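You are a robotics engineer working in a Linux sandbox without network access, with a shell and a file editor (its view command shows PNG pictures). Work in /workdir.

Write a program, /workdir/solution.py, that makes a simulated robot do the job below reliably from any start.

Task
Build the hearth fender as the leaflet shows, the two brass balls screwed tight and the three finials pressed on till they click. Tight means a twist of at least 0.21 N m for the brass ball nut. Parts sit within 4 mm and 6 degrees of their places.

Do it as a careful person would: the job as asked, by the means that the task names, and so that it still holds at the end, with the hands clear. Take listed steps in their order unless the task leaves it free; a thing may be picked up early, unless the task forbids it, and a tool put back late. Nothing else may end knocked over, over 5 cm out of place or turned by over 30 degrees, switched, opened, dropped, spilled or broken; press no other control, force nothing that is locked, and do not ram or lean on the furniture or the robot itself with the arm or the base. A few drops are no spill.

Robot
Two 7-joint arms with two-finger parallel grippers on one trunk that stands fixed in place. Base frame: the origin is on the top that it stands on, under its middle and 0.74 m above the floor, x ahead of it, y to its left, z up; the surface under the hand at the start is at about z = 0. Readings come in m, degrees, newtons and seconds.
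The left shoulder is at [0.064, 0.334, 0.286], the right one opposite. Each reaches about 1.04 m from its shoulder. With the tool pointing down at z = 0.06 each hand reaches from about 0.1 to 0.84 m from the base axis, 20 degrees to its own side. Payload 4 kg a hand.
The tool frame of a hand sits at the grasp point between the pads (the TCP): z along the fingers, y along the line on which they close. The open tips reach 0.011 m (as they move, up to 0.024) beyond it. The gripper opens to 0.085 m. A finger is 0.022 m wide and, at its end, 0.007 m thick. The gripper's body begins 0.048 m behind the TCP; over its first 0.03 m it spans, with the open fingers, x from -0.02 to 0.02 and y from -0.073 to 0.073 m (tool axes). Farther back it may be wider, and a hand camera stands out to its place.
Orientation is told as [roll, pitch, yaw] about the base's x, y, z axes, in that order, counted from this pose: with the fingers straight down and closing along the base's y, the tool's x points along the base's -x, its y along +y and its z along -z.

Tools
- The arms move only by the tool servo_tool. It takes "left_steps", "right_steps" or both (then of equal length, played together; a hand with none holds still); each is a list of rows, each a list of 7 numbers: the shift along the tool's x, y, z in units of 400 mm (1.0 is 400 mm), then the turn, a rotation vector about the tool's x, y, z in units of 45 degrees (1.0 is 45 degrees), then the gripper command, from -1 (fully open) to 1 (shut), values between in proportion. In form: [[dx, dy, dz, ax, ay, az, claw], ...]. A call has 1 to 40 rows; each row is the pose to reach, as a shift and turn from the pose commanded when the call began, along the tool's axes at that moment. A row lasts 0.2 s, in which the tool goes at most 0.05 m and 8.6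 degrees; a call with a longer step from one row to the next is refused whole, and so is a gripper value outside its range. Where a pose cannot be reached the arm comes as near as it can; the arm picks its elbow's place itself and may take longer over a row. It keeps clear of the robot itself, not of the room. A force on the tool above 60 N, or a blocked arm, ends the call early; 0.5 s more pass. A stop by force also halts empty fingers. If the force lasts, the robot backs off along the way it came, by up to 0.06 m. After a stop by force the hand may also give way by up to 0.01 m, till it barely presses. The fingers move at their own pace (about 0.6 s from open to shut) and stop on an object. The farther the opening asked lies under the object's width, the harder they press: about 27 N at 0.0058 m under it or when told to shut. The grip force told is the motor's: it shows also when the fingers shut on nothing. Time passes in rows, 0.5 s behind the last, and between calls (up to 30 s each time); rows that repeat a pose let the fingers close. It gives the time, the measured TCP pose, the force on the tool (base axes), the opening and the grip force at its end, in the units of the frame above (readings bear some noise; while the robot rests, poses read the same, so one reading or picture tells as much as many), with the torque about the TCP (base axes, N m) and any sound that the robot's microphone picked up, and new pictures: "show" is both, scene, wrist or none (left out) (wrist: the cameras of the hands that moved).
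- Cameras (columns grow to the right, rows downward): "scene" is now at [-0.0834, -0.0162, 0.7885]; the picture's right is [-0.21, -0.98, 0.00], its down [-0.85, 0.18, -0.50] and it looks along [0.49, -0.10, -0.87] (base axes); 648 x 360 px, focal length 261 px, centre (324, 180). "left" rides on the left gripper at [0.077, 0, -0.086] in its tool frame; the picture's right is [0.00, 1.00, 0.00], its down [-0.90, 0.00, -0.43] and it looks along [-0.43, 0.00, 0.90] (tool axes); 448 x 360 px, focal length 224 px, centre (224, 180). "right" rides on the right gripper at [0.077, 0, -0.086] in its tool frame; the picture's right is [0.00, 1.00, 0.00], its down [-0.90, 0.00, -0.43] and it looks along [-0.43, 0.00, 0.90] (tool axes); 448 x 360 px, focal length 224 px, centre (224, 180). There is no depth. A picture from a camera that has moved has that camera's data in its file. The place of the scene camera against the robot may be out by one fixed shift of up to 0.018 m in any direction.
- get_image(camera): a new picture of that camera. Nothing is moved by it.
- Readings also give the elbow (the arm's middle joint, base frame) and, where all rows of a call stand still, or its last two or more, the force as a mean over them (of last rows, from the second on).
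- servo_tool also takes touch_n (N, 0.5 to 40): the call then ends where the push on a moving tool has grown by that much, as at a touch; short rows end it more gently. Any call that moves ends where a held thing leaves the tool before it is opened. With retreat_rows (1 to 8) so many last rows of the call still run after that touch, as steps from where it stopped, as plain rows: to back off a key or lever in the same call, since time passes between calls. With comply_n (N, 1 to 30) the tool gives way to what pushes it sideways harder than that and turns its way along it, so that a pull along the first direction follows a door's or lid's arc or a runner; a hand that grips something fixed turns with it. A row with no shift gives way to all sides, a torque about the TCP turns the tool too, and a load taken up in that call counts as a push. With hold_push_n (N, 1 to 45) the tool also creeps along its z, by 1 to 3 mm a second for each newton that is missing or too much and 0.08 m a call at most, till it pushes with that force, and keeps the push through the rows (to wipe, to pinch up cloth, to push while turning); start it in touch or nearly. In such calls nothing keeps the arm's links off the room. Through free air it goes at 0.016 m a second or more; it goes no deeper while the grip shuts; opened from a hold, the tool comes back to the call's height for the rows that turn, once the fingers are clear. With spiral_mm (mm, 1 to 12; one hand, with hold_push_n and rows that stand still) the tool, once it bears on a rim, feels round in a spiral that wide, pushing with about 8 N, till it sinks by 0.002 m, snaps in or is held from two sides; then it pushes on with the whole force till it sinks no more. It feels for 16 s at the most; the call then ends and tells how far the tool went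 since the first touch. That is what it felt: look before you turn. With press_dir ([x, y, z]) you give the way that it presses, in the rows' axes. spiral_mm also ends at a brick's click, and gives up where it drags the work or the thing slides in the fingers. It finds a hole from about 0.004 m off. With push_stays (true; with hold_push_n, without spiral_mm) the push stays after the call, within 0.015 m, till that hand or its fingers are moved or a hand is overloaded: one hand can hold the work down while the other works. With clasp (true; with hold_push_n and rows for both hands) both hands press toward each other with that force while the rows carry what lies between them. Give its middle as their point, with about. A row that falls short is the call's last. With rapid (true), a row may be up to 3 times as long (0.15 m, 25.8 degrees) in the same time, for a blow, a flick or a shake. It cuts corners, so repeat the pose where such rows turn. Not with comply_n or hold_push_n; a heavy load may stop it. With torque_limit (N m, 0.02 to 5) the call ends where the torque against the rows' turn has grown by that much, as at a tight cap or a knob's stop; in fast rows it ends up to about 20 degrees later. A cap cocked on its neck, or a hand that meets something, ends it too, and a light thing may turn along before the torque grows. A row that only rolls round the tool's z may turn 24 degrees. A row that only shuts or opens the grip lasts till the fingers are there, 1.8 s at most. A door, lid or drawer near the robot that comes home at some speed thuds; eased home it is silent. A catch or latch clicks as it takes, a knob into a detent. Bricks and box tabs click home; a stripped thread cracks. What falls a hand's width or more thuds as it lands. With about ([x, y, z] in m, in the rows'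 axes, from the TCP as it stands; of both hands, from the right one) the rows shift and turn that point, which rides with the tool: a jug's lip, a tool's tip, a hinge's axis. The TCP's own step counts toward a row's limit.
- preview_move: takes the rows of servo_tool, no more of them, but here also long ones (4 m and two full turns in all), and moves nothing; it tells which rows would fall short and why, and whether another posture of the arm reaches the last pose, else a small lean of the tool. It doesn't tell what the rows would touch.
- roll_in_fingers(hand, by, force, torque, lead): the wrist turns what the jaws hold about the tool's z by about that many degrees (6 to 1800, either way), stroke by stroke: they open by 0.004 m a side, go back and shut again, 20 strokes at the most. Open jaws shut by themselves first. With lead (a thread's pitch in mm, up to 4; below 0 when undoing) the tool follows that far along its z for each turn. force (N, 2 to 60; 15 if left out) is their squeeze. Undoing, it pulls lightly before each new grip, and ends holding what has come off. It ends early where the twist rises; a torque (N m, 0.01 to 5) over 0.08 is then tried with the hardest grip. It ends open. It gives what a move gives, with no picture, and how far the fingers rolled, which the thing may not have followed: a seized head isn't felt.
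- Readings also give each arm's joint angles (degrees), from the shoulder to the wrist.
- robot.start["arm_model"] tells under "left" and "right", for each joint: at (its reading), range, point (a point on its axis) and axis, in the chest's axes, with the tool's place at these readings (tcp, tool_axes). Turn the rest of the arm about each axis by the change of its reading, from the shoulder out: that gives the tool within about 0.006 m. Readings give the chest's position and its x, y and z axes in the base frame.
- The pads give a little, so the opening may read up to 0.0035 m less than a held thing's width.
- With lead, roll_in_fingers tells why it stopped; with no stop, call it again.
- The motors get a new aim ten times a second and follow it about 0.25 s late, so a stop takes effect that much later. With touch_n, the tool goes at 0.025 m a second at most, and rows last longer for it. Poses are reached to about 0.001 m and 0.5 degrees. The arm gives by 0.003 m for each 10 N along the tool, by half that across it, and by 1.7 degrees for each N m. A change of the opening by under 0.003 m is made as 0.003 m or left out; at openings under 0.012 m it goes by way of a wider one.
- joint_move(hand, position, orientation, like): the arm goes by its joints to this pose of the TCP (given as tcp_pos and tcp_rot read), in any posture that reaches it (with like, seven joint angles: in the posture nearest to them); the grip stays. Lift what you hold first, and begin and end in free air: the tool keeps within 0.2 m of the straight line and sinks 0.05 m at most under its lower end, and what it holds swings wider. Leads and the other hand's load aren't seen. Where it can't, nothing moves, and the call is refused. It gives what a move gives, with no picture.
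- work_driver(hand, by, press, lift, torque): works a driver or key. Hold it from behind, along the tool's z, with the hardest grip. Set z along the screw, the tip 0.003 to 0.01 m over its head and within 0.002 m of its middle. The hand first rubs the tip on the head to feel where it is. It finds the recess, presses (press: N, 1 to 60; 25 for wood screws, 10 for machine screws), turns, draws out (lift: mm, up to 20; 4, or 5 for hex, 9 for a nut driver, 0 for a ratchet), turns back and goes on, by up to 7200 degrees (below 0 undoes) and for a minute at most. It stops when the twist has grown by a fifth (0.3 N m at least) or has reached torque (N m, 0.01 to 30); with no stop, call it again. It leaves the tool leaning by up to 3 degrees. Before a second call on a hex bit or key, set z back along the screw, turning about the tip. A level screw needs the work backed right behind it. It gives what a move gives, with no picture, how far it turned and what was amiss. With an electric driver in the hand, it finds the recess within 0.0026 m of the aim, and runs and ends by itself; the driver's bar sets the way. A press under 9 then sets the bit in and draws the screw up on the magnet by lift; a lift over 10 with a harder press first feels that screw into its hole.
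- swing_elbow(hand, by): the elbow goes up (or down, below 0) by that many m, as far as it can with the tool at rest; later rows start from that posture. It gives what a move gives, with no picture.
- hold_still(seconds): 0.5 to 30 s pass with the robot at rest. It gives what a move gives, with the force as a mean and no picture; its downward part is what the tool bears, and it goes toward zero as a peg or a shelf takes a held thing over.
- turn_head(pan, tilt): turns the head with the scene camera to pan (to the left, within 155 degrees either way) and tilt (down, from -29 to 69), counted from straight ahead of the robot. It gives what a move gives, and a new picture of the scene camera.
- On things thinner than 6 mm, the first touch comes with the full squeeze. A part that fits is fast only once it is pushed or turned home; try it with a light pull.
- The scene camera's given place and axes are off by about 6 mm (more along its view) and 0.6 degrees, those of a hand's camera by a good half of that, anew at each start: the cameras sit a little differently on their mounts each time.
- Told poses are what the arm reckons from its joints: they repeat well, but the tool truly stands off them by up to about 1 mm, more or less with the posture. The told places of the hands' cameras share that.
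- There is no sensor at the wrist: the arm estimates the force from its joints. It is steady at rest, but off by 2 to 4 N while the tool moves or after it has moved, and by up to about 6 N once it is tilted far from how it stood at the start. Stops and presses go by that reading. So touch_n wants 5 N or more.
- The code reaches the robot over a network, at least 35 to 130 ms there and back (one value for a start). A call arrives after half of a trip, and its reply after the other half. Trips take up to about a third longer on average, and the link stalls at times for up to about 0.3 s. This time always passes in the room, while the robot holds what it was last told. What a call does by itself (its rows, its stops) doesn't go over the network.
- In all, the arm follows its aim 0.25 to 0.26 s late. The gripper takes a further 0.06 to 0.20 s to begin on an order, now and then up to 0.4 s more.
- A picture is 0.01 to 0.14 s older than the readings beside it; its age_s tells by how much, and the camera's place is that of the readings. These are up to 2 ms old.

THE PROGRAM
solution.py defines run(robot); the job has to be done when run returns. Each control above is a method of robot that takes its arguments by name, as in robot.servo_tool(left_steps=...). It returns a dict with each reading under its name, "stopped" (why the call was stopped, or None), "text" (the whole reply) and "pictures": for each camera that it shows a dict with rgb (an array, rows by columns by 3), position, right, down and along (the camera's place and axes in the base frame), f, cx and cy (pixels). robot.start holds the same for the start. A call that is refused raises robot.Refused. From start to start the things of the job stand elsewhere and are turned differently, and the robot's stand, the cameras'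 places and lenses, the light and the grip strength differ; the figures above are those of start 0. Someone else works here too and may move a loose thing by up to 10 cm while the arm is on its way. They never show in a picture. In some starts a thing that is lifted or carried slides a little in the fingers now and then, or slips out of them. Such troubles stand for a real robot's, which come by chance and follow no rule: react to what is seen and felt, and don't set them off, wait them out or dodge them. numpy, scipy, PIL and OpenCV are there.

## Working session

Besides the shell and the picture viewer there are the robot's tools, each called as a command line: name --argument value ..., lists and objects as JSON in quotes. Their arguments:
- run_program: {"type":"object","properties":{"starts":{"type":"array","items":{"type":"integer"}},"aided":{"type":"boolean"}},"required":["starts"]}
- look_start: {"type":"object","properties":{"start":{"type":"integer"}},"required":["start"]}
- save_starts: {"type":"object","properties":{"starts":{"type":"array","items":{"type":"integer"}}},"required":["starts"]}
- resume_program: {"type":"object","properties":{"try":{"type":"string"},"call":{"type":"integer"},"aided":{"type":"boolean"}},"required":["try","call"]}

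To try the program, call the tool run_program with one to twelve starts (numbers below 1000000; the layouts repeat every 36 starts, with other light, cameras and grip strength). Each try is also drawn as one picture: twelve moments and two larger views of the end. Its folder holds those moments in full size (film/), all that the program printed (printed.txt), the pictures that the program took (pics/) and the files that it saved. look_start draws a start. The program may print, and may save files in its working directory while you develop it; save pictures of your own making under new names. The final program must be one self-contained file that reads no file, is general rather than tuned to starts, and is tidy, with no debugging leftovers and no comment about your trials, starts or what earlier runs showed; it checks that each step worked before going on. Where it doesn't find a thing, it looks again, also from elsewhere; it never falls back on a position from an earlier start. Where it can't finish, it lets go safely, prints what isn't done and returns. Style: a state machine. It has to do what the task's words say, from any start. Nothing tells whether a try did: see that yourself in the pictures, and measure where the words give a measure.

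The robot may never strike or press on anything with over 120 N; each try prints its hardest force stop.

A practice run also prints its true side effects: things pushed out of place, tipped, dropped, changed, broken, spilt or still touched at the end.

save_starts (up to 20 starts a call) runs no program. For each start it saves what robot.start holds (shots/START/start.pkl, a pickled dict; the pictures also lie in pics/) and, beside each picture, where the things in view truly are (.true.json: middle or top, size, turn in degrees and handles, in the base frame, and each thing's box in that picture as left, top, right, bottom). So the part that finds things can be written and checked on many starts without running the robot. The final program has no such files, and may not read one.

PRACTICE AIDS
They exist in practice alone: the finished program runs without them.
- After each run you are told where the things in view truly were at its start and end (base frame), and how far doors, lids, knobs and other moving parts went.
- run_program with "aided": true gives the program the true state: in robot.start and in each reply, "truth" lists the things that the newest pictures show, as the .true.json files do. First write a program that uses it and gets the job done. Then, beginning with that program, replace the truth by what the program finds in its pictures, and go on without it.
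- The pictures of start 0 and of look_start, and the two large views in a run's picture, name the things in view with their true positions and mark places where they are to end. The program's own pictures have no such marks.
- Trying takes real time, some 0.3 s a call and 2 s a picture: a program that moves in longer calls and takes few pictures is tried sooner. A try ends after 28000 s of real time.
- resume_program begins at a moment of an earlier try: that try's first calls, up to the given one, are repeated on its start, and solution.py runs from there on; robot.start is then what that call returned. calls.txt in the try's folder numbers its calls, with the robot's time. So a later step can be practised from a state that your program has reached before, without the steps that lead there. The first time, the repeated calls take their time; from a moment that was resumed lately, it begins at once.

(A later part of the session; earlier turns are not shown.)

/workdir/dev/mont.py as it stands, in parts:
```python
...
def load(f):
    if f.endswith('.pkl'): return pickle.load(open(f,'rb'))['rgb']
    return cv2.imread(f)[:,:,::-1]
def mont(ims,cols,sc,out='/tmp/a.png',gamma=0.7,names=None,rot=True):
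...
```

```bash
cd /workdir && cat src/a_geometry.py src/b_shapes.py
```

```text
"""Builds the hearth fender of the leaflet with two arms.

The program is a state machine (class Job). It finds the parts by fitting models of them to its
pictures, plans its grips and paths against these models, and checks each step by feel and sight.
All lengths are in metres, all poses are 4 x 4 matrices in the base frame.
"""
import functools
import heapq
import itertools

import cv2
import numpy as np
from scipy import ndimage
from scipy.spatial import cKDTree
from scipy.spatial.transform import Rotation

MM = 0.001
EX, EY, EZ = np.eye(3)


class Setback(Exception):
    """A step did not work as planned; the state machine looks again and repeats it."""


# ----------------------------------------------------------------------------- poses

def unit(v):
    v = np.asarray(v, float)
    return v / np.maximum(np.linalg.norm(v, axis=-1, keepdims=True), 1e-12)


def pose(rotation=np.eye(3), position=(0, 0, 0)):
    result = np.eye(4)
    result[:3, :3], result[:3, 3] = rotation, position
    return result


def shift(x=0.0, y=0.0, z=0.0):
    return pose(position=(x, y, z))


def turn(axis, degrees):
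    return pose(Rotation.from_rotvec(np.radians(degrees) * unit(axis)).as_matrix())


def inverse(t):
    return pose(t[:3, :3].T, -t[:3, :3].T @ t[:3, 3])


def carry(t, points):
    """Points moved by a pose, or by each of a stack of poses."""
    points = np.asarray(points, float)
    if t.ndim == 2:
        return points @ t[:3, :3].T + t[:3, 3]
    return points @ t[:, :3, :3].transpose(0, 2, 1) + t[:, None, :3, 3]


def aimed(z, x, position=(0, 0, 0)):
    """The pose with this z axis whose x axis is as near to x as can be."""
    z = unit(z)
    y = unit(np.cross(z, x))
    return pose(np.column_stack([np.cross(y, z), y, z]), position)


def heading(degrees):
    return np.array([np.cos(np.radians(degrees)), np.sin(np.radians(degrees)), 0.0])


def angle(u, v):
    return np.degrees(np.arccos(np.clip(np.sum(unit(u) * unit(v), axis=-1), -1, 1)))


def rotvec(rotation):
    return Rotation.from_matrix(rotation).as_rotvec()


def apart(a, b):
    """Distance and angle (degrees) between two poses."""
    return (np.linalg.norm(a[:3, 3] - b[:3, 3]),
            np.degrees(np.linalg.norm(rotvec(a[:3, :3].T @ b[:3, :3]))))


def between(a, b, share):
    spin = Rotation.from_rotvec(share * rotvec(a[:3, :3].T @ b[:3, :3])).as_matrix()
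    return pose(a[:3, :3] @ spin, a[:3, 3] + share * (b[:3, 3] - a[:3, 3]))


def line(a, b, step, swing=8.0):
    """Poses from a (left out) to b, no more than step and swing degrees apart."""
    distance, degrees = apart(a, b)
    count = max(1, int(np.ceil(max(distance / step, degrees / swing))))
    return [between(a, b, k / count) for k in range(1, count + 1)]
# ----------------------------------------------------------------------------- shapes

class Solid:
    """A convex solid along its z axis. A station is (z, half width[, half depth]) in mm."""

    def __init__(self, stations, at=np.eye(4), round_=False):
        rows = np.array([(s[0], s[1], s[-1]) for s in stations], float) * MM
        phases = np.arange(20) * np.pi / 10
        rim = (np.column_stack([np.cos(phases), np.sin(phases)]) if round_
               else np.array([(1, 1), (-1, 1), (-1, -1), (1, -1)]))
        self.faces = [carry(at, np.column_stack([rim * row[1:], np.full(len(rim), row[0])]))
                      for row in rows]
        self.vertices = np.vstack(self.faces)
        self.frame = at @ shift(z=(rows[0, 0] + rows[-1, 0]) / 2)
        self.half = np.array([rows[:, 1].max(), rows[:, 2].max(), abs(rows[-1, 0] - rows[0, 0]) / 2])
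        self.round = round_

    def spheres(self):
        """Rows of (x, y, z, radius) that fill the solid, with its corners."""
        radius = self.half.min()
        spans = [np.linspace(radius - h, h - radius, int(np.ceil((h - radius) / max(radius, 5 * MM))) + 1)
                 for h in self.half]
        centres = np.array(list(itertools.product(*spans)))
        if self.round:
            centres = centres[np.hypot(centres[:, 0], centres[:, 1]) <= self.half[0] - radius + MM]
        corners = self.vertices[::5] if self.round else self.vertices
        return np.vstack([np.column_stack([carry(self.frame, centres), np.full(len(centres), radius)]),
                          np.column_stack([corners, np.zeros(len(corners))])])


def box(x, y, z):
    """A box between these (low, high) bounds in mm."""
    half = (x[1] - x[0]) / 2, (y[1] - y[0]) / 2
    return Solid([(z[0], *half), (z[1], *half)], shift(np.mean(x) * MM, np.mean(y) * MM))


def lathe(stations, at=np.eye(4)):
    return Solid(stations, at, round_=True)


def strut(start, end, half, depth=None):
    """A rod between two points in mm: round, or a box that is depth deep to each side along x."""
    start, end = np.array(start, float), np.array(end, float)
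    way = end - start
    at = aimed(way, EX if abs(unit(way)[0]) < 0.9 else EY, start * MM)
    size = (half,) if depth is None else (depth, half)
    return Solid([(0, *size), (np.linalg.norm(way), *size)], at, round_=depth is None)


class Shape:
    """Solids of one colour, with holes that go through and pits that do not."""

    def __init__(self, name, tone, solids, holes=(), pits=()):
        self.name, self.tone = name, tone
        self.solids, self.holes, self.pits = list(solids), list(holes), list(pits)
        self.vertices = np.vstack([s.vertices for s in self.solids])
        self.middle = (self.vertices.min(0) + self.vertices.max(0)) / 2
        self.spheres = np.vstack([s.spheres() for s in self.solids])


PLACES = (-120, -60, 0, 60, 120)        # mm along the base, where the bars stand
RACK_PLACES = (-96, -48, 0, 48, 96)
BASE_TOP, SOCKET_FLOOR, RACK_TOP, RACK_FLOOR = 46 * MM, 20 * MM, 40 * MM, 8 * MM
COLLAR, SHOULDER, BAR_LENGTH = 118 * MM, 173 * MM, 197 * MM      # above a bar's foot
RAIL_THICKNESS, RING_RADIUS, BALL_MIDDLE, BUD_BELLY = 8 * MM, 23.3 * MM, 20 * MM, 15 * MM


def squares(places, low, high, half):
    return [box((x - half, x + half), (-half, half), (low, high)) for x in places]


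def make_base():
    solids = [box((-145, 145), (-16, 16), (12, 46))]
    for x in (-90, 90):
        solids.append(box((x - 10, x + 10), (-59, 59), (0, 10)))
        solids += [strut((x - 10, y, 10), (x + 10, y, 10), 10) for y in (-59, 59)]
    return Shape("fender base", "iron", solids, pits=squares(PLACES, 20, 44.2, 6.5))


SHANK = Solid([(0, 5), (1, 6), (173, 6)])
PIN = lathe([(173, 4), (191.5, 4), (197, 2)])
BASE = make_base()
POST = Shape("collared post", "iron", [SHANK, Solid([(106, 11), (118, 11)]),
                                       lathe([(173, 4), (194.5, 4), (196, 2.8)])])
TWISTED = Shape("twisted bar", "iron", [SHANK, lathe([(42, 7.3), (104, 7.3)]), PIN])
KNUCKLED = Shape("knuckled bar", "iron", [
    SHANK, PIN, lathe([(64, 9), (71, 14.7), (79, 14.7), (86, 9)]),
    lathe([(57, 7), (59, 10.3), (62, 10.3)]), lathe([(88, 10.3), (91, 10.3), (93, 7)])])
CHANNEL = Shape("channel rail", "iron",
                [box((-140, 140), (-13, 13), (0, 8)), box((-140, 140), (9, 13), (8, 12)),
                 box((-140, 140), (-13, -9), (8, 12))], holes=squares(PLACES, 0, 8, 7.2))
BRASS = Shape("brass rail", "brass", [box((-140, 140), (-12, 12), (0, 8))],
              holes=[lathe([(0, 4.6), (8, 4.6)], shift(x * MM)) for x in PLACES])
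RING = Shape("forged ring", "iron", [lathe([(-6, 23.3), (6, 23.3)])],
             holes=[lathe([(-6, 19.3), (6, 19.3)])])
NUT = Shape("brass ball nut", "brass", [
    lathe([(0, 8.5), (7, 8.5)]),
    lathe([(6, 8.5), (12, 13.3), (17, 15.3), (23, 15.3), (29, 12.5), (33, 8), (35, 3)])])
FINIAL = Shape("bud finial", "iron", [
    lathe([(0, 9), (7, 9)]), lathe([(6, 8.8), (12, 11.4), (17, 12), (24, 10.6)]),
    lathe([(24, 10.6), (32, 7.3), (42, 1.8)])])
RACK = Shape("bar block", "wood", [box((-120, 120), (-40, 40), (0, 40))])
RING_BLOCK = Shape("ring block", "wood", [box((-112, 112), (-25, 25), (0, 16))])
LEAFLET = Shape("leaflet", "iron", [strut((0, 1, 0), (0, 136, 264), 1.5, 210)])
LEAFLET_STAND = Shape("leaflet stand", "iron",
                      [strut((0, 42, -20), (0, 177, 244), 45, 210), box((-210, 210), (70, 195), (0, 90))])
BARS, RAILS = (POST, TWISTED, KNUCKLED), (CHANNEL, BRASS)

FULL_GAP = 0.0853
MAST = Shape("mast", None, [lathe([(0, 48), (50, 48)]), box((-90, 60), (-30, 30), (50, 115)),
                            lathe([(115, 22), (700, 22)]), box((-150, 30), (-90, 90), (700, 860))])


def tip_reach(gap):
    """How far the finger tips reach beyond the TCP."""
    return (np.sqrt(57.15 ** 2 - (gap / MM / 2 - 5.9) ** 2) - 32.95) * MM


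@functools.cache
def hand_shape(gap_mm):
    """The gripper with its camera and the wrist, in the tool frame."""
    half, tip = gap_mm / 2, tip_reach(gap_mm * MM) / MM
    solids = [box((-20, 20), (-18, 18), (-62, -48)), box((-20, 20), (-41, 41), (-100, -62)),
              lathe([(-275, 40), (-100, 39)]), box((-56, -30), (-20, 20), (-122, -82)),
              box((60, 101), (-22, 22), (-115, -82)), box((35, 92), (-48, 48), (-182, -128))]
    for side in (1, -1):
        knuckle = (0, side * (half + 26), tip - 46)
        crank = (0, side * 62, -88 + 0.28 * (85 - gap_mm))
        solids += [box((-11, 11), sorted((side * half, side * (half + 7))), (tip - 38, tip)),
                   box((-8, 8), sorted((side * (half + 7), side * (half + 12))), (tip - 38, tip - 8)),
                   strut((0, side * (half + 3), tip - 44), (0, side * (half + 31), tip - 46), 7, 13.5),
                   strut((0, side * 12.7, -77), (0, side * (half + 7), tip - 42), 6, 19.5),
                   strut(knuckle, crank, 7, 13.5)]
    return Shape("hand", None, solids)


class Thing:
    """A shape at a pose."""

    def __init__(self, shape, at):
        self.shape, self.pose = shape, at

    @property
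    def middle(self):
        return carry(self.pose, self.shape.middle)


class Obstacles:
    """The solids of some things as boxes and cylinders, for distances and lines of sight."""

    def __init__(self, things):
        placed = [(t.pose @ s.frame, s) for t in things for s in t.shape.solids]
        frames = np.array([f for f, _ in placed]).reshape(-1, 4, 4)
        self.rotation, self.centre = frames[:, :3, :3], frames[:, :3, 3]
        self.half = np.array([s.half for _, s in placed]).reshape(-1, 3)
        self.round = np.array([s.round for _, s in placed], bool)

    def distance(self, points, which):
        """Signed distance of each stack of points from the solid with the same index in which."""
        local = np.abs((points - self.centre[which, None]) @ self.rotation[which])
        round_ = self.round[which]
        local[round_, :, 0] = np.hypot(local[round_, :, 0], local[round_, :, 1])
        excess = local - self.half[which, None]
        excess[round_, :, 1] = -1
        return np.sqrt((np.maximum(excess, 0) ** 2).sum(-1)) + np.minimum(excess.max(-1), 0)

    def clearance(self, centres, radii, most=0.04):
        """For each stack of spheres the free room around it, up to most."""
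        free = np.full(len(centres), most)
        if not len(self.half):
            return free
        low, high = centres.min(1), centres.max(1)
        span = np.einsum("kij,kj->ki", np.abs(self.rotation), self.half) + most + radii.max()
        near = ((self.centre + span > low[:, None]) & (self.centre - span < high[:, None])).all(-1)
        stack, which = np.nonzero(near)
        for k in range(0, len(stack), 400):
            part = slice(k, k + 400)
            np.minimum.at(free, stack[part], (self.distance(centres[stack[part]], which[part]) - radii).min(1))
        return free

    def hides(self, eye, points, grow=0.0):
        """Which points lie behind a solid, seen from the eye."""
        half = (self.half * np.where(self.round[:, None], (0.87, 0.87, 1), 1) + grow)[:, None]
        origin = (eye - self.centre)[:, None] @ self.rotation
        rays = (points - eye) @ self.rotation + 1e-12
        first, second = (-half - origin) / rays, (half - origin) / rays
        enter, leave = np.minimum(first, second).max(-1), np.maximum(first, second).min(-1)
        short = 1 - (grow + 1.5 * MM) / np.linalg.norm(points - eye, axis=1)
        return ((enter < leave) & (enter > 0) & (enter < short)).any(0)
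```

```bash
cd /workdir && cat src/d_kinematics.py src/e_arm.py dev/collect.py dev/build.py dev/mont.py
```

```text
# ----------------------------------------------------------------------------- kinematics

def spins(axis, angles):
    """Rotation matrices about one axis."""
    k = np.cross(np.eye(3), axis)
    angles = np.asarray(angles)[..., None, None]
    return np.eye(3) + np.sin(angles) * k + (1 - np.cos(angles)) * (k @ k)


def zyz(r):
    """Both sets of z-y-z angles of a stack of rotations."""
    a = np.arctan2(r[..., 1, 2], r[..., 0, 2])
    b = np.arccos(np.clip(r[..., 2, 2], -1, 1))
    c = np.arctan2(r[..., 2, 1], -r[..., 2, 0])
    return np.stack([a, b, c], -1), np.stack([a + np.pi, -b, c + np.pi], -1)


class Chain:
    """The joints of one arm, with angles in radians."""

    def __init__(self, model, chest):
        self.points = carry(chest, model["point"])
        self.axes = unit(np.array(model["axis"]) @ chest[:3, :3].T)
        self.tool = chest @ aimed(model["tool_axes"][2], model["tool_axes"][0], model["tcp"])
        self.limits = np.radians(model["range"])
        tool, points, axes = self.forward(-np.radians([model["at"]]))
        self.tool, self.points, self.axes = tool[0], points[0], axes[0]
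        self.signs = np.sign([self.axes[j, 1 if j % 2 else 2] for j in range(7)])
        self.shoulder = np.append(self.points[0, :2], self.points[1, 2])
        self.upper, self.fore = np.diff(self.points[[1, 3, 5], 2])
        self.hand = self.tool[2, 3] - self.points[5, 2]

    def forward(self, q):
        """Tool poses, joint points and joint axes of a stack of postures."""
        count = len(q)
        rotation, offset = np.tile(np.eye(3), (count, 1, 1)), np.zeros((count, 3))
        points, axes = np.empty((count, 7, 3)), np.empty((count, 7, 3))
        for j in range(7):
            points[:, j] = rotation @ self.points[j] + offset
            axes[:, j] = rotation @ self.axes[j]
            rotation = rotation @ spins(self.axes[j], q[:, j])
            offset = points[:, j] - rotation @ self.points[j]
        tools = np.tile(np.eye(4), (count, 1, 1))
        tools[:, :3, :3] = rotation @ self.tool[:3, :3]
        tools[:, :3, 3] = rotation @ self.tool[:3, 3] + offset
        return tools, points, axes

    def slack(self, q):
        """How far the postures are from the nearest joint limit."""
        return np.minimum(q - self.limits[:, 0], self.limits[:, 1] - q).min(-1)

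    def follow(self, q, target, rounds=4):
        """The postures next to q that reach the target, and which of them do."""
        for k in range(rounds + 1):
            tools, points, axes = self.forward(q)
            twist = rotvec(target[..., :3, :3] @ tools[:, :3, :3].transpose(0, 2, 1))
            error = np.hstack([target[..., :3, 3] - tools[:, :3, 3], 0.3 * twist])
            if k == rounds:
                return q, np.linalg.norm(error, axis=1) < 1.5 * MM
            jacobian = np.concatenate([np.cross(axes, tools[:, None, :3, 3] - points), 0.3 * axes], 2)
            normal = jacobian.transpose(0, 2, 1) @ jacobian + 1e-5 * np.eye(6)
            q = q + np.clip((jacobian @ np.linalg.solve(normal, error[..., None]))[..., 0], -0.4, 0.4)

    def postures(self, target):
        """Postures with the elbow up that reach the target, over the elbow's whole swing."""
        chord = target[:3, 3] - self.hand * target[:3, 2] - self.shoulder
        reach = np.linalg.norm(chord)
        if not 0.2 < reach < self.upper + self.fore - 3 * MM:
            return np.zeros((0, 7))
        axis = chord / reach
        along = (self.upper ** 2 - self.fore ** 2 + reach ** 2) / (2 * reach)
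        up = unit(EZ - axis[2] * axis + 1e-6 * EX)
        swing = np.radians(np.arange(-90, 91, 15))[:, None]
        out = np.cos(swing) * up + np.sin(swing) * np.cross(axis, up)
        elbow = along * axis + np.sqrt(self.upper ** 2 - along ** 2) * out
        upper, fore = unit(elbow), unit(chord - elbow)
        hinge = self.signs[3] * unit(np.cross(upper, fore))
        bend = self.signs[3] * np.radians(angle(upper, fore))
        first = np.stack([np.cross(hinge, upper), hinge, upper], -1)
        last = (first @ spins(EY, bend)).transpose(0, 2, 1) @ target[:3, :3] @ self.tool[:3, :3].T
        q = np.vstack([np.column_stack([a, bend, b]) for a in zyz(first) for b in zyz(last)])
        q = (q * self.signs + np.pi) % (2 * np.pi) - np.pi
        q = q[self.slack(q) > 0]
        if len(q):
            q, reached = self.follow(q, target)
            q = q[reached & (self.slack(q) > np.radians(3))]
        return q
# ----------------------------------------------------------------------------- arms

TOOL_DOWN = np.diag([-1.0, 1.0, -1.0])
CAMERA_MOUNT = pose(np.column_stack([EY, unit((-0.9027, 0, -0.4302)), unit((-0.4302, 0, 0.9027))]),
                    (0.077, 0, -0.086))
PARKED = np.radians([0, -6, 0, 58, 0, 110, 0])
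LINK_RADIUS = 0.058
ROBOT_MARGIN, TRAVEL_MARGIN = 0.02, 0.018


class Room:
    """What the moving arm has to keep clear of."""

    def __init__(self, arm, things, wall):
        self.things, self.wall = Obstacles(things), wall
        self.body = Obstacles([Thing(MAST, np.eye(4))] + arm.other.body())
        self.column = Obstacles(arm.body()[:1])

    def clearance(self, centres, radii, own_column=True):
        free = np.minimum(self.things.clearance(centres, radii), (centres[..., 2] - radii).min(1))
        for body in (self.body, self.column)[:1 + own_column]:
            free = np.minimum(free, body.clearance(centres, radii, 0.04 + ROBOT_MARGIN) - ROBOT_MARGIN)
        return np.minimum(free, (self.wall[3] - centres @ self.wall[:3] - radii).min(1))

    def around(self, spheres, poses):
        return self.clearance(carry(np.array(poses), spheres[:, :3]), spheres[:, 3])


class Arm:
    """One arm: its readings, its plans in joint space and its moves."""

    def __init__(self, link, side):
        self.link, self.side, self.other = link, side, None
        start = link.reply
        self.chain = Chain(start["arm_model"][side],
                           pose(np.array(start["chest axes"]).T, start["chest position"]))
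        self.camera_error = np.eye(4)
        self.opening = FULL_GAP
        self.load = None            # the thing in the fingers, with its pose in the tool frame

    def reading(self, name):
        return np.array(self.link.reply[f"{self.side}_{name}"], float)

    @property
    def tool(self):
        turned = Rotation.from_euler("xyz", self.reading("tcp_rot"), degrees=True).as_matrix()
        return pose(turned @ TOOL_DOWN, self.reading("tcp_pos"))

    @property
    def q(self):
        return np.radians(self.reading("joint angles"))

    @property
    def gap(self):
        return float(np.clip(self.reading("finger_gap"), 0, FULL_GAP))

    def body(self):
        """Column, upper arm, forearm and hand as they stand."""
        shoulder, elbow, wrist = self.chain.forward(self.q[None])[1][0, [1, 3, 5]] / MM
        radius = LINK_RADIUS / MM
        links = [strut(self.chain.shoulder / MM * (1, 1, 0), self.chain.shoulder / MM + 50 * EZ, 50)]
        links += [strut(a - 45 * unit(b - a), b + 45 * unit(b - a), radius)
                  for a, b in ((shoulder, elbow), (elbow, wrist))]
        return ([Thing(Shape("link", None, [link]), np.eye(4)) for link in links]
                + [Thing(hand_shape(round(self.gap / MM)), self.tool)])

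    # ---- planning

    def link_clearance(self, q, room):
        """The free room around upper arm and forearm, and between upper arm and hand."""
        tools, points, _ = self.chain.forward(q)
        shoulder, elbow, wrist = (points[:, j, None] for j in (1, 3, 5))
        shares = np.linspace(0, 1, 7)[:, None]
        upper, fore = shoulder + shares * (elbow - shoulder), elbow + shares * (wrist - elbow)
        free = room.clearance(np.hstack([upper[:, 2:], fore]), np.full(12, LINK_RADIUS), own_column=False)
        hand = carry(tools, [(0, 0, -0.2), (0.05, 0, -0.15), (0.05, 0, -0.09), (0, 0, -0.06)])
        folded = np.linalg.norm(hand[:, :, None] - upper[:, None], axis=-1).min((1, 2)) - 0.125
        return np.minimum(free, folded)

    def postures_along(self, poses, room):
        """Postures at the first and the last pose from which the arm follows all of them; and their costs."""
        first = self.chain.postures(poses[0])
        q = first = first[first[:, 5] > 0]
        cost = np.zeros(len(q))
        for target in poses:
            if not len(q):
                break
            moved, reached = self.chain.follow(q, target, 3)
            slack, free = np.degrees(self.chain.slack(moved)), self.link_clearance(moved, room)
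            good = reached & (slack > 4) & (free > 0.012) & (np.abs(moved - q).max(1) < 0.6)
            strain = np.maximum(0, 1 - slack / 20) + np.maximum(0, 1 - free / 0.04)
            first, q, cost = first[good], moved[good], np.maximum(cost, strain)[good]
        if len(q):
            elbow = self.chain.forward(q)[1][:, 3] - self.chain.shoulder
            cost = cost + 2.5 * (0.42 - elbow[:, 2]) + 0.25 * np.abs(first[:, [2, 4]]).sum(1)
        return first, q, cost

    def moving_spheres(self):
        spheres = hand_shape(round(self.gap / MM)).spheres
        if self.load is None:
            return spheres
        load = self.load.shape.spheres
        return np.vstack([spheres, np.column_stack([carry(self.load.pose, load[:, :3]), load[:, 3]])])

    def route(self, goal, room):
        """Postures on the way to the goal, with free straight moves in joint space between them."""
        spheres = self.moving_spheres()

        def clearance(q):
            return np.minimum(room.around(spheres, self.chain.forward(q)[0]), self.link_clearance(q, room))

        nodes = [self.q, goal, PARKED, (self.q + goal) / 2]
        for q in (nodes[0], nodes[1], nodes[3]):
            tool = self.chain.forward(q[None])[0][0]
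            inward = unit((self.chain.shoulder - tool[:3, 3]) * (1, 1, 0))
            for rise, pull in ((0.07, 0), (0.15, 0), (0.26, 0), (0.08, 0.08), (0.2, 0.15), (0.12, -0.12)):
                raised, reached = self.chain.follow(q[None], shift(*(rise * EZ + pull * inward)) @ tool, 7)
                if reached[0] and self.chain.slack(raised)[0] > 0.03:
                    nodes.append(raised[0])
        for swing in (-0.7, 0.7):
            nodes += [np.array([swing, *PARKED[1:6], roll]) for roll in (self.q[6], goal[6])]
        nodes = np.array(nodes)
        tools, free = self.chain.forward(nodes)[0], clearance(nodes)

        def is_free(a, b):
            span = np.abs(nodes[b] - nodes[a]).max()
            length = max(span * 0.35, np.linalg.norm(tools[b, :3, 3] - tools[a, :3, 3]))
            shares = np.linspace(0, 1, int(length / 0.02) + 3)[1:-1]
            need = np.minimum.reduce([np.full(len(shares), TRAVEL_MARGIN), free[a] - MM + 0.1 * length * shares,
                                      free[b] - MM + 0.1 * length * (1 - shares)])
            way = nodes[a] + shares[:, None] * (nodes[b] - nodes[a])
            return all((clearance(way[k::3]) >= need[k::3]).all() for k in range(min(3, len(way))))

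        usable = [k for k in range(1, len(nodes)) if k == 1 or free[k] > TRAVEL_MARGIN]
        effort = np.abs(nodes[:, None] - nodes).max(-1) + 0.3
        queue, done = [(0.0, 0.0, (0,))], set()
        while queue:
            _, spent, way = heapq.heappop(queue)
            last = way[-1]
            if last in done or (len(way) > 1 and not is_free(way[-2], last)):
                continue
            if last == 1:
                return nodes[list(way[1:])]
            done.add(last)
            for k in usable:
                total = spent + effort[last, k]
                heapq.heappush(queue, (total + (k != 1) * effort[k, 1], total, way + (k,)))
        return None

    # ---- moving

    def travel(self, goal, room):
        """Go to a posture through free air. Tells whether it worked."""
        way = self.route(goal, room)
        if way is None:
            return False
        for q in way:
            start = self.q
            legs = int(np.abs(q - start)[:6].max() / np.radians(75)) + 1
            for leg in range(1, legs + 1):
                if not self.jump(start + (q - start) * leg / legs):
                    return False
        return True

    def jump(self, q):
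        if np.abs(q - self.q).max() < 0.005:
            return True
        tool = self.chain.forward(q[None])[0][0]
        angles = Rotation.from_matrix(tool[:3, :3] @ TOOL_DOWN).as_euler("xyz", degrees=True)
        try:
            reply = self.link.call("joint_move", hand=self.side, position=tool[:3, 3].tolist(),
                                   orientation=angles.tolist(), like=np.degrees(q).tolist())
        except self.link.refused:
            return False
        return not reply["stopped"] and apart(self.tool, tool)[0] < 0.01

    def rows(self, poses):
        here, claw = inverse(self.tool), float(np.clip(1 - 2 * self.opening / FULL_GAP, -1, 1))
        steps = [here @ target for target in poses]
        return {self.side + "_steps": [[*(s[:3, 3] / 0.4).tolist(), *(rotvec(s[:3, :3]) / (np.pi / 4)).tolist(), claw]
                                       for s in steps]}

    def play(self, poses, **options):
        return self.link.call("servo_tool", **self.rows(poses), **options)

    def glide(self, target, step=0.025, rest=0, **options):
        """Move the tool on a straight line and stay there for some rows."""
        poses = line(self.tool, target, step) + [target] * rest
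        for k in range(0, len(poses), 40):
            reply = self.play(poses[k:k + 40], **options)
            if reply["stopped"]:
                break
        return reply

    def can_glide(self, *targets):
        """Whether the robot itself finds these poses in reach, one after the other."""
        reply = self.link.ask("preview_move", **self.rows(targets))
        return "fall short" not in reply["text"]

    def set_fingers(self, opening):
        self.opening = float(np.clip(opening, 0, FULL_GAP))
        return self.play([self.tool] * 2)


class Link:
    """The robot's controls, with the newest readings."""

    def __init__(self, robot):
        self.robot, self.refused, self.reply = robot, robot.Refused, robot.start

    def ask(self, control, **arguments):
        return getattr(self.robot, control)(**arguments)

    def call(self, control, **arguments):
        self.reply = self.ask(control, **arguments)
        return self.reply
def run(robot):
    import pickle,time
    link=Link(robot); L,R=Arm(link,'left'),Arm(link,'right'); L.other,R.other=R,L
    truth={}; shots=[]
    def note(o):
        for t in o.get('truth',[]): truth[(t['name'],tuple(t['centre']))]=t
    def keep(cam,o):
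        note(o); shots.append(dict(cam=cam,pic=o['pictures'][cam],reply={k:v for k,v in link.reply.items() if k not in('pictures','truth','text')}))
    note(robot.start)
    base=[t for t in truth.values() if t['name']=='fender base'][0]
    end=abs(np.cos(np.radians(base['yaw'])))>0.7
    back=-EY if end else EX; along=np.cross(back,EZ)
    lf=pose(np.column_stack([along,back,EZ]),np.array(base['centre'])*(1,1,0)+back*0.18)
    wall=np.append(back,0.45 if end else 0.8)
    slab=Thing(Shape('slab',None,[box((-1000,1500),(-1500,1500),(0,255))]),np.eye(4))
    for a in(L,R):
        print('park',a.travel(PARKED,Room(a,[slab],wall)),np.degrees(a.q).round())
    for pan in(-35,25): keep('scene',link.call('turn_head',pan=pan,tilt=58))
    link.call('turn_head',pan=0,tilt=60)
    pts=[carry(lf,(u,v,0)) for i,u in enumerate((-0.52,-0.26,0,0.26,0.5)) for v in (0.02,-0.2,-0.42)[::1 if i%2 else -1]]
    pts=[p for p in pts if not(end and p[0]<-0.05)]
    t0=time.process_time()
    for a in(R,L):
        room=Room(a,[slab],wall)
        for p in pts:
            if (p[1]>0.0)!=(a is L): continue
            opts=[]
            for az in range(0,360,30):
              for el in(90,72,55):
                view=heading(az)*np.cos(np.radians(el))-EZ*np.sin(np.radians(el))
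                down=heading(az)*np.sin(np.radians(el))+EZ*np.cos(np.radians(el))
                cam=aimed(view,np.cross(down,view),p-view*0.43/np.sin(np.radians(el)))@turn(EX,-16)
                tool=cam@inverse(CAMERA_MOUNT)
                if room.around(hand_shape(85).spheres,[tool])[0]<0.03: continue
                q,_,c=a.postures_along([tool],room)
                for qq,cc in zip(q,c): opts.append((cc+(90-el)/15+0.6*np.abs(qq-a.q).max()+abs(np.dot(heading(az),along)),az,el,qq))
            opts.sort(key=lambda o:o[0])
            for o in opts[:12:3]:
                if a.travel(o[3],room):
                    keep(a.side,link.ask('get_image',camera=a.side)); break
                print('fail',p.round(2),o[:3])
            else: print('none',p.round(2))
        print('park',a.travel(PARKED,room))
    print('cpu',time.process_time()-t0,len(shots))
    pickle.dump(dict(shots=shots,truth=list(truth.values()),start={k:v for k,v in robot.start.items() if k!='pictures'}),open('data.pkl','wb'))
import glob,sys
parts=[open(f).read().rstrip()+'\n' for f in sorted(glob.glob('/workdir/src/*.py'))]
text='\n\n'.join(parts)
open('/workdir/dev/core.py','w').write(text)
for extra in sys.argv[1:]: text+='\n\n'+open(extra).read()
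open('/workdir/solution.py','w').write(text)
import sys,pickle,cv2,numpy as np
def load(f):
    if f.endswith('.pkl'): return pickle.load(open(f,'rb'))['rgb']
    return cv2.imread(f)[:,:,::-1]
def mont(ims,cols,sc,out='/tmp/a.png',gamma=0.7,names=None,rot=True):
    T=[]
    for i,im in enumerate(ims):
        if rot: im=im[::-1,::-1]
        im=(255*(im/255.)**gamma).astype(np.uint8)
        im=cv2.resize(im,None,fx=sc,fy=sc,interpolation=cv2.INTER_CUBIC)
        if names: cv2.putText(im,names[i],(5,18),0,0.6,(255,255,0),2)
        T.append(im)
    h=max(t.shape[0] for t in T); w=max(t.shape[1] for t in T)
    W=np.zeros((h*((len(T)+cols-1)//cols),w*cols,3),np.uint8)
    for i,t in enumerate(T): W[i//cols*h:i//cols*h+t.shape[0],i%cols*w:i%cols*w+t.shape[1]]=t
    cv2.imwrite(out,W[:,:,::-1])
if __name__=='__main__':
    fs=sys.argv[3:]
    mont([load(f) for f in fs],int(sys.argv[1]),float(sys.argv[2]),names=[f.split('/')[-1][:-4] for f in fs])
```

View /workdir/start0/pics/000_scene.png

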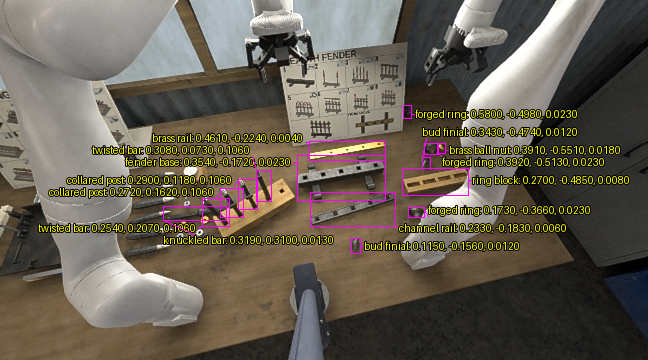

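```bash
cd /workdir && python3 -c "
import pickle,sys,numpy as np
sys.path.insert(0,'dev')
from mont import mont
d=pickle.load(open('runs/008_start0/data.pkl','rb'))
print(len(d['shots']), [ (s['cam']) for s in d['shots']])
print(d['shots'][3]['pic'].keys(), d['shots'][3]['reply'].keys())
for t in d['truth']: print(t)
mont([s['pic']['rgb'] for s in d['shots'][2:]],4,0.9,rot=False,gamma=1)
" | cut -c1-260; ls runs
```

```text
17 ['scene', 'scene', 'right', 'right', 'right', 'right', 'right', 'right', 'right', 'right', 'right', 'left', 'left', 'left', 'left', 'left', 'left']
dict_keys(['position', 'right', 'down', 'along', 'f', 'cx', 'cy', 'age_s', 'rgb']) dict_keys(['stopped', 'time', 'left_tcp_pos', 'left_tcp_rot', 'left_contact_force', 'left_moment', 'left_finger_gap', 'left_grasp_force', 'left_joint angles', 'left_elbow', 'rig
{'name': 'fender base', 'centre': [0.354, -0.172, 0.023], 'size': [0.29, 0.138, 0.046], 'yaw': -91.0, 'tilt': 0, 'foot_top_z': [0.0, 0.046]}
{'name': 'collared post', 'centre': [0.272, 0.162, 0.106], 'size': [0.022, 0.022, 0.196], 'yaw': -68.0, 'tilt': 0, 'foot_top_z': [0.008, 0.204]}
{'name': 'twisted bar', 'centre': [0.254, 0.207, 0.106], 'size': [0.015, 0.015, 0.197], 'yaw': -68.0, 'tilt': 0, 'foot_top_z': [0.008, 0.205]}
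{'name': 'knuckled bar', 'centre': [0.319, 0.31, 0.013], 'size': [0.03, 0.03, 0.197], 'yaw': -32.0, 'tilt': 95, 'foot_top_z': [-0.012, 0.038]}
{'name': 'twisted bar', 'centre': [0.308, 0.073, 0.106], 'size': [0.015, 0.015, 0.197], 'yaw': -68.0, 'tilt': 0, 'foot_top_z': [0.008, 0.205]}
{'name': 'collared post', 'centre': [0.29, 0.118, 0.106], 'size': [0.022, 0.022, 0.196], 'yaw': -68.0, 'tilt': 0, 'foot_top_z': [0.008, 0.204]}
{'name': 'channel rail', 'centre': [0.233, -0.183, 0.006], 'size': [0.28, 0.026, 0.012], 'yaw': -84.0, 'tilt': 0, 'foot_top_z': [0.0, 0.012]}
{'name': 'brass rail', 'centre': [0.461, -0.224, 0.004], 'size': [0.28, 0.024, 0.008], 'yaw': -90.0, 'tilt': 0, 'foot_top_z': [0.0, 0.008]}
{'name': 'forged ring', 'centre': [0.173, -0.366, 0.023], 'size': [0.047, 0.012, 0.046], 'yaw': -121.0, 'tilt': 0, 'foot_top_z': [0.0, 0.046]}
{'name': 'forged ring', 'centre': [0.345, -0.652, 0.023], 'size': [0.047, 0.012, 0.046], 'yaw': -22.0, 'tilt': 0, 'foot_top_z': [0.0, 0.046]}
{'name': 'forged ring', 'centre': [0.58, -0.498, 0.023], 'size': [0.047, 0.012, 0.046], 'yaw': -2.0, 'tilt': 0, 'foot_top_z': [0.0, 0.046]}
{'name': 'forged ring', 'centre': [0.392, -0.513, 0.023], 'size': [0.047, 0.012, 0.046], 'yaw': -112.0, 'tilt': 11, 'foot_top_z': [-0.004, 0.05]}
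{'name': 'bud finial', 'centre': [0.115, -0.156, 0.012], 'size': [0.024, 0.024, 0.042], 'yaw': -26.0, 'tilt': 89, 'foot_top_z': [0.0, 0.024]}
{'name': 'bud finial', 'centre': [0.343, -0.474, 0.012], 'size': [0.024, 0.024, 0.042], 'yaw': -44.0, 'tilt': 89, 'foot_top_z': [0.0, 0.024]}
{'name': 'brass ball nut', 'centre': [0.391, -0.551, 0.018], 'size': [0.031, 0.031, 0.035], 'yaw': -96.0, 'tilt': 0, 'foot_top_z': [0.0, 0.035]}
{'name': 'ring block', 'centre': [0.27, -0.485, 0.008], 'size': [0.224, 0.05, 0.016], 'yaw': -90.0, 'tilt': 0, 'foot_top_z': [0.0, 0.016]}
{'name': 'bud finial', 'centre': [0.192, -0.531, 0.012], 'size': [0.024, 0.024, 0.042], 'yaw': -104.0, 'tilt': 89, 'foot_top_z': [0.0, 0.024]}
{'name': 'fender leaflet', 'centre': [0.61, -0.247, 0.133], 'size': [0.42, 0.193, 0.265], 'yaw': -92.0, 'tilt': 0, 'foot_top_z': [0.0, 0.265]}
{'name': 'brass ball nut', 'centre': [0.195, -0.644, 0.018], 'size': [0.031, 0.031, 0.035], 'yaw': 106.0, 'tilt': 0, 'foot_top_z': [0.0, 0.035]}
003_start17
004_start0
005_start4
006_start3
006_start8
007_start34
008_start0
008_start13
008_start5
009_start17
009_start19
009_start21
009_start23
009_start26
009_start28
009_start29
009_start30
009_start32
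009_start33
009_start6
009_start9
```

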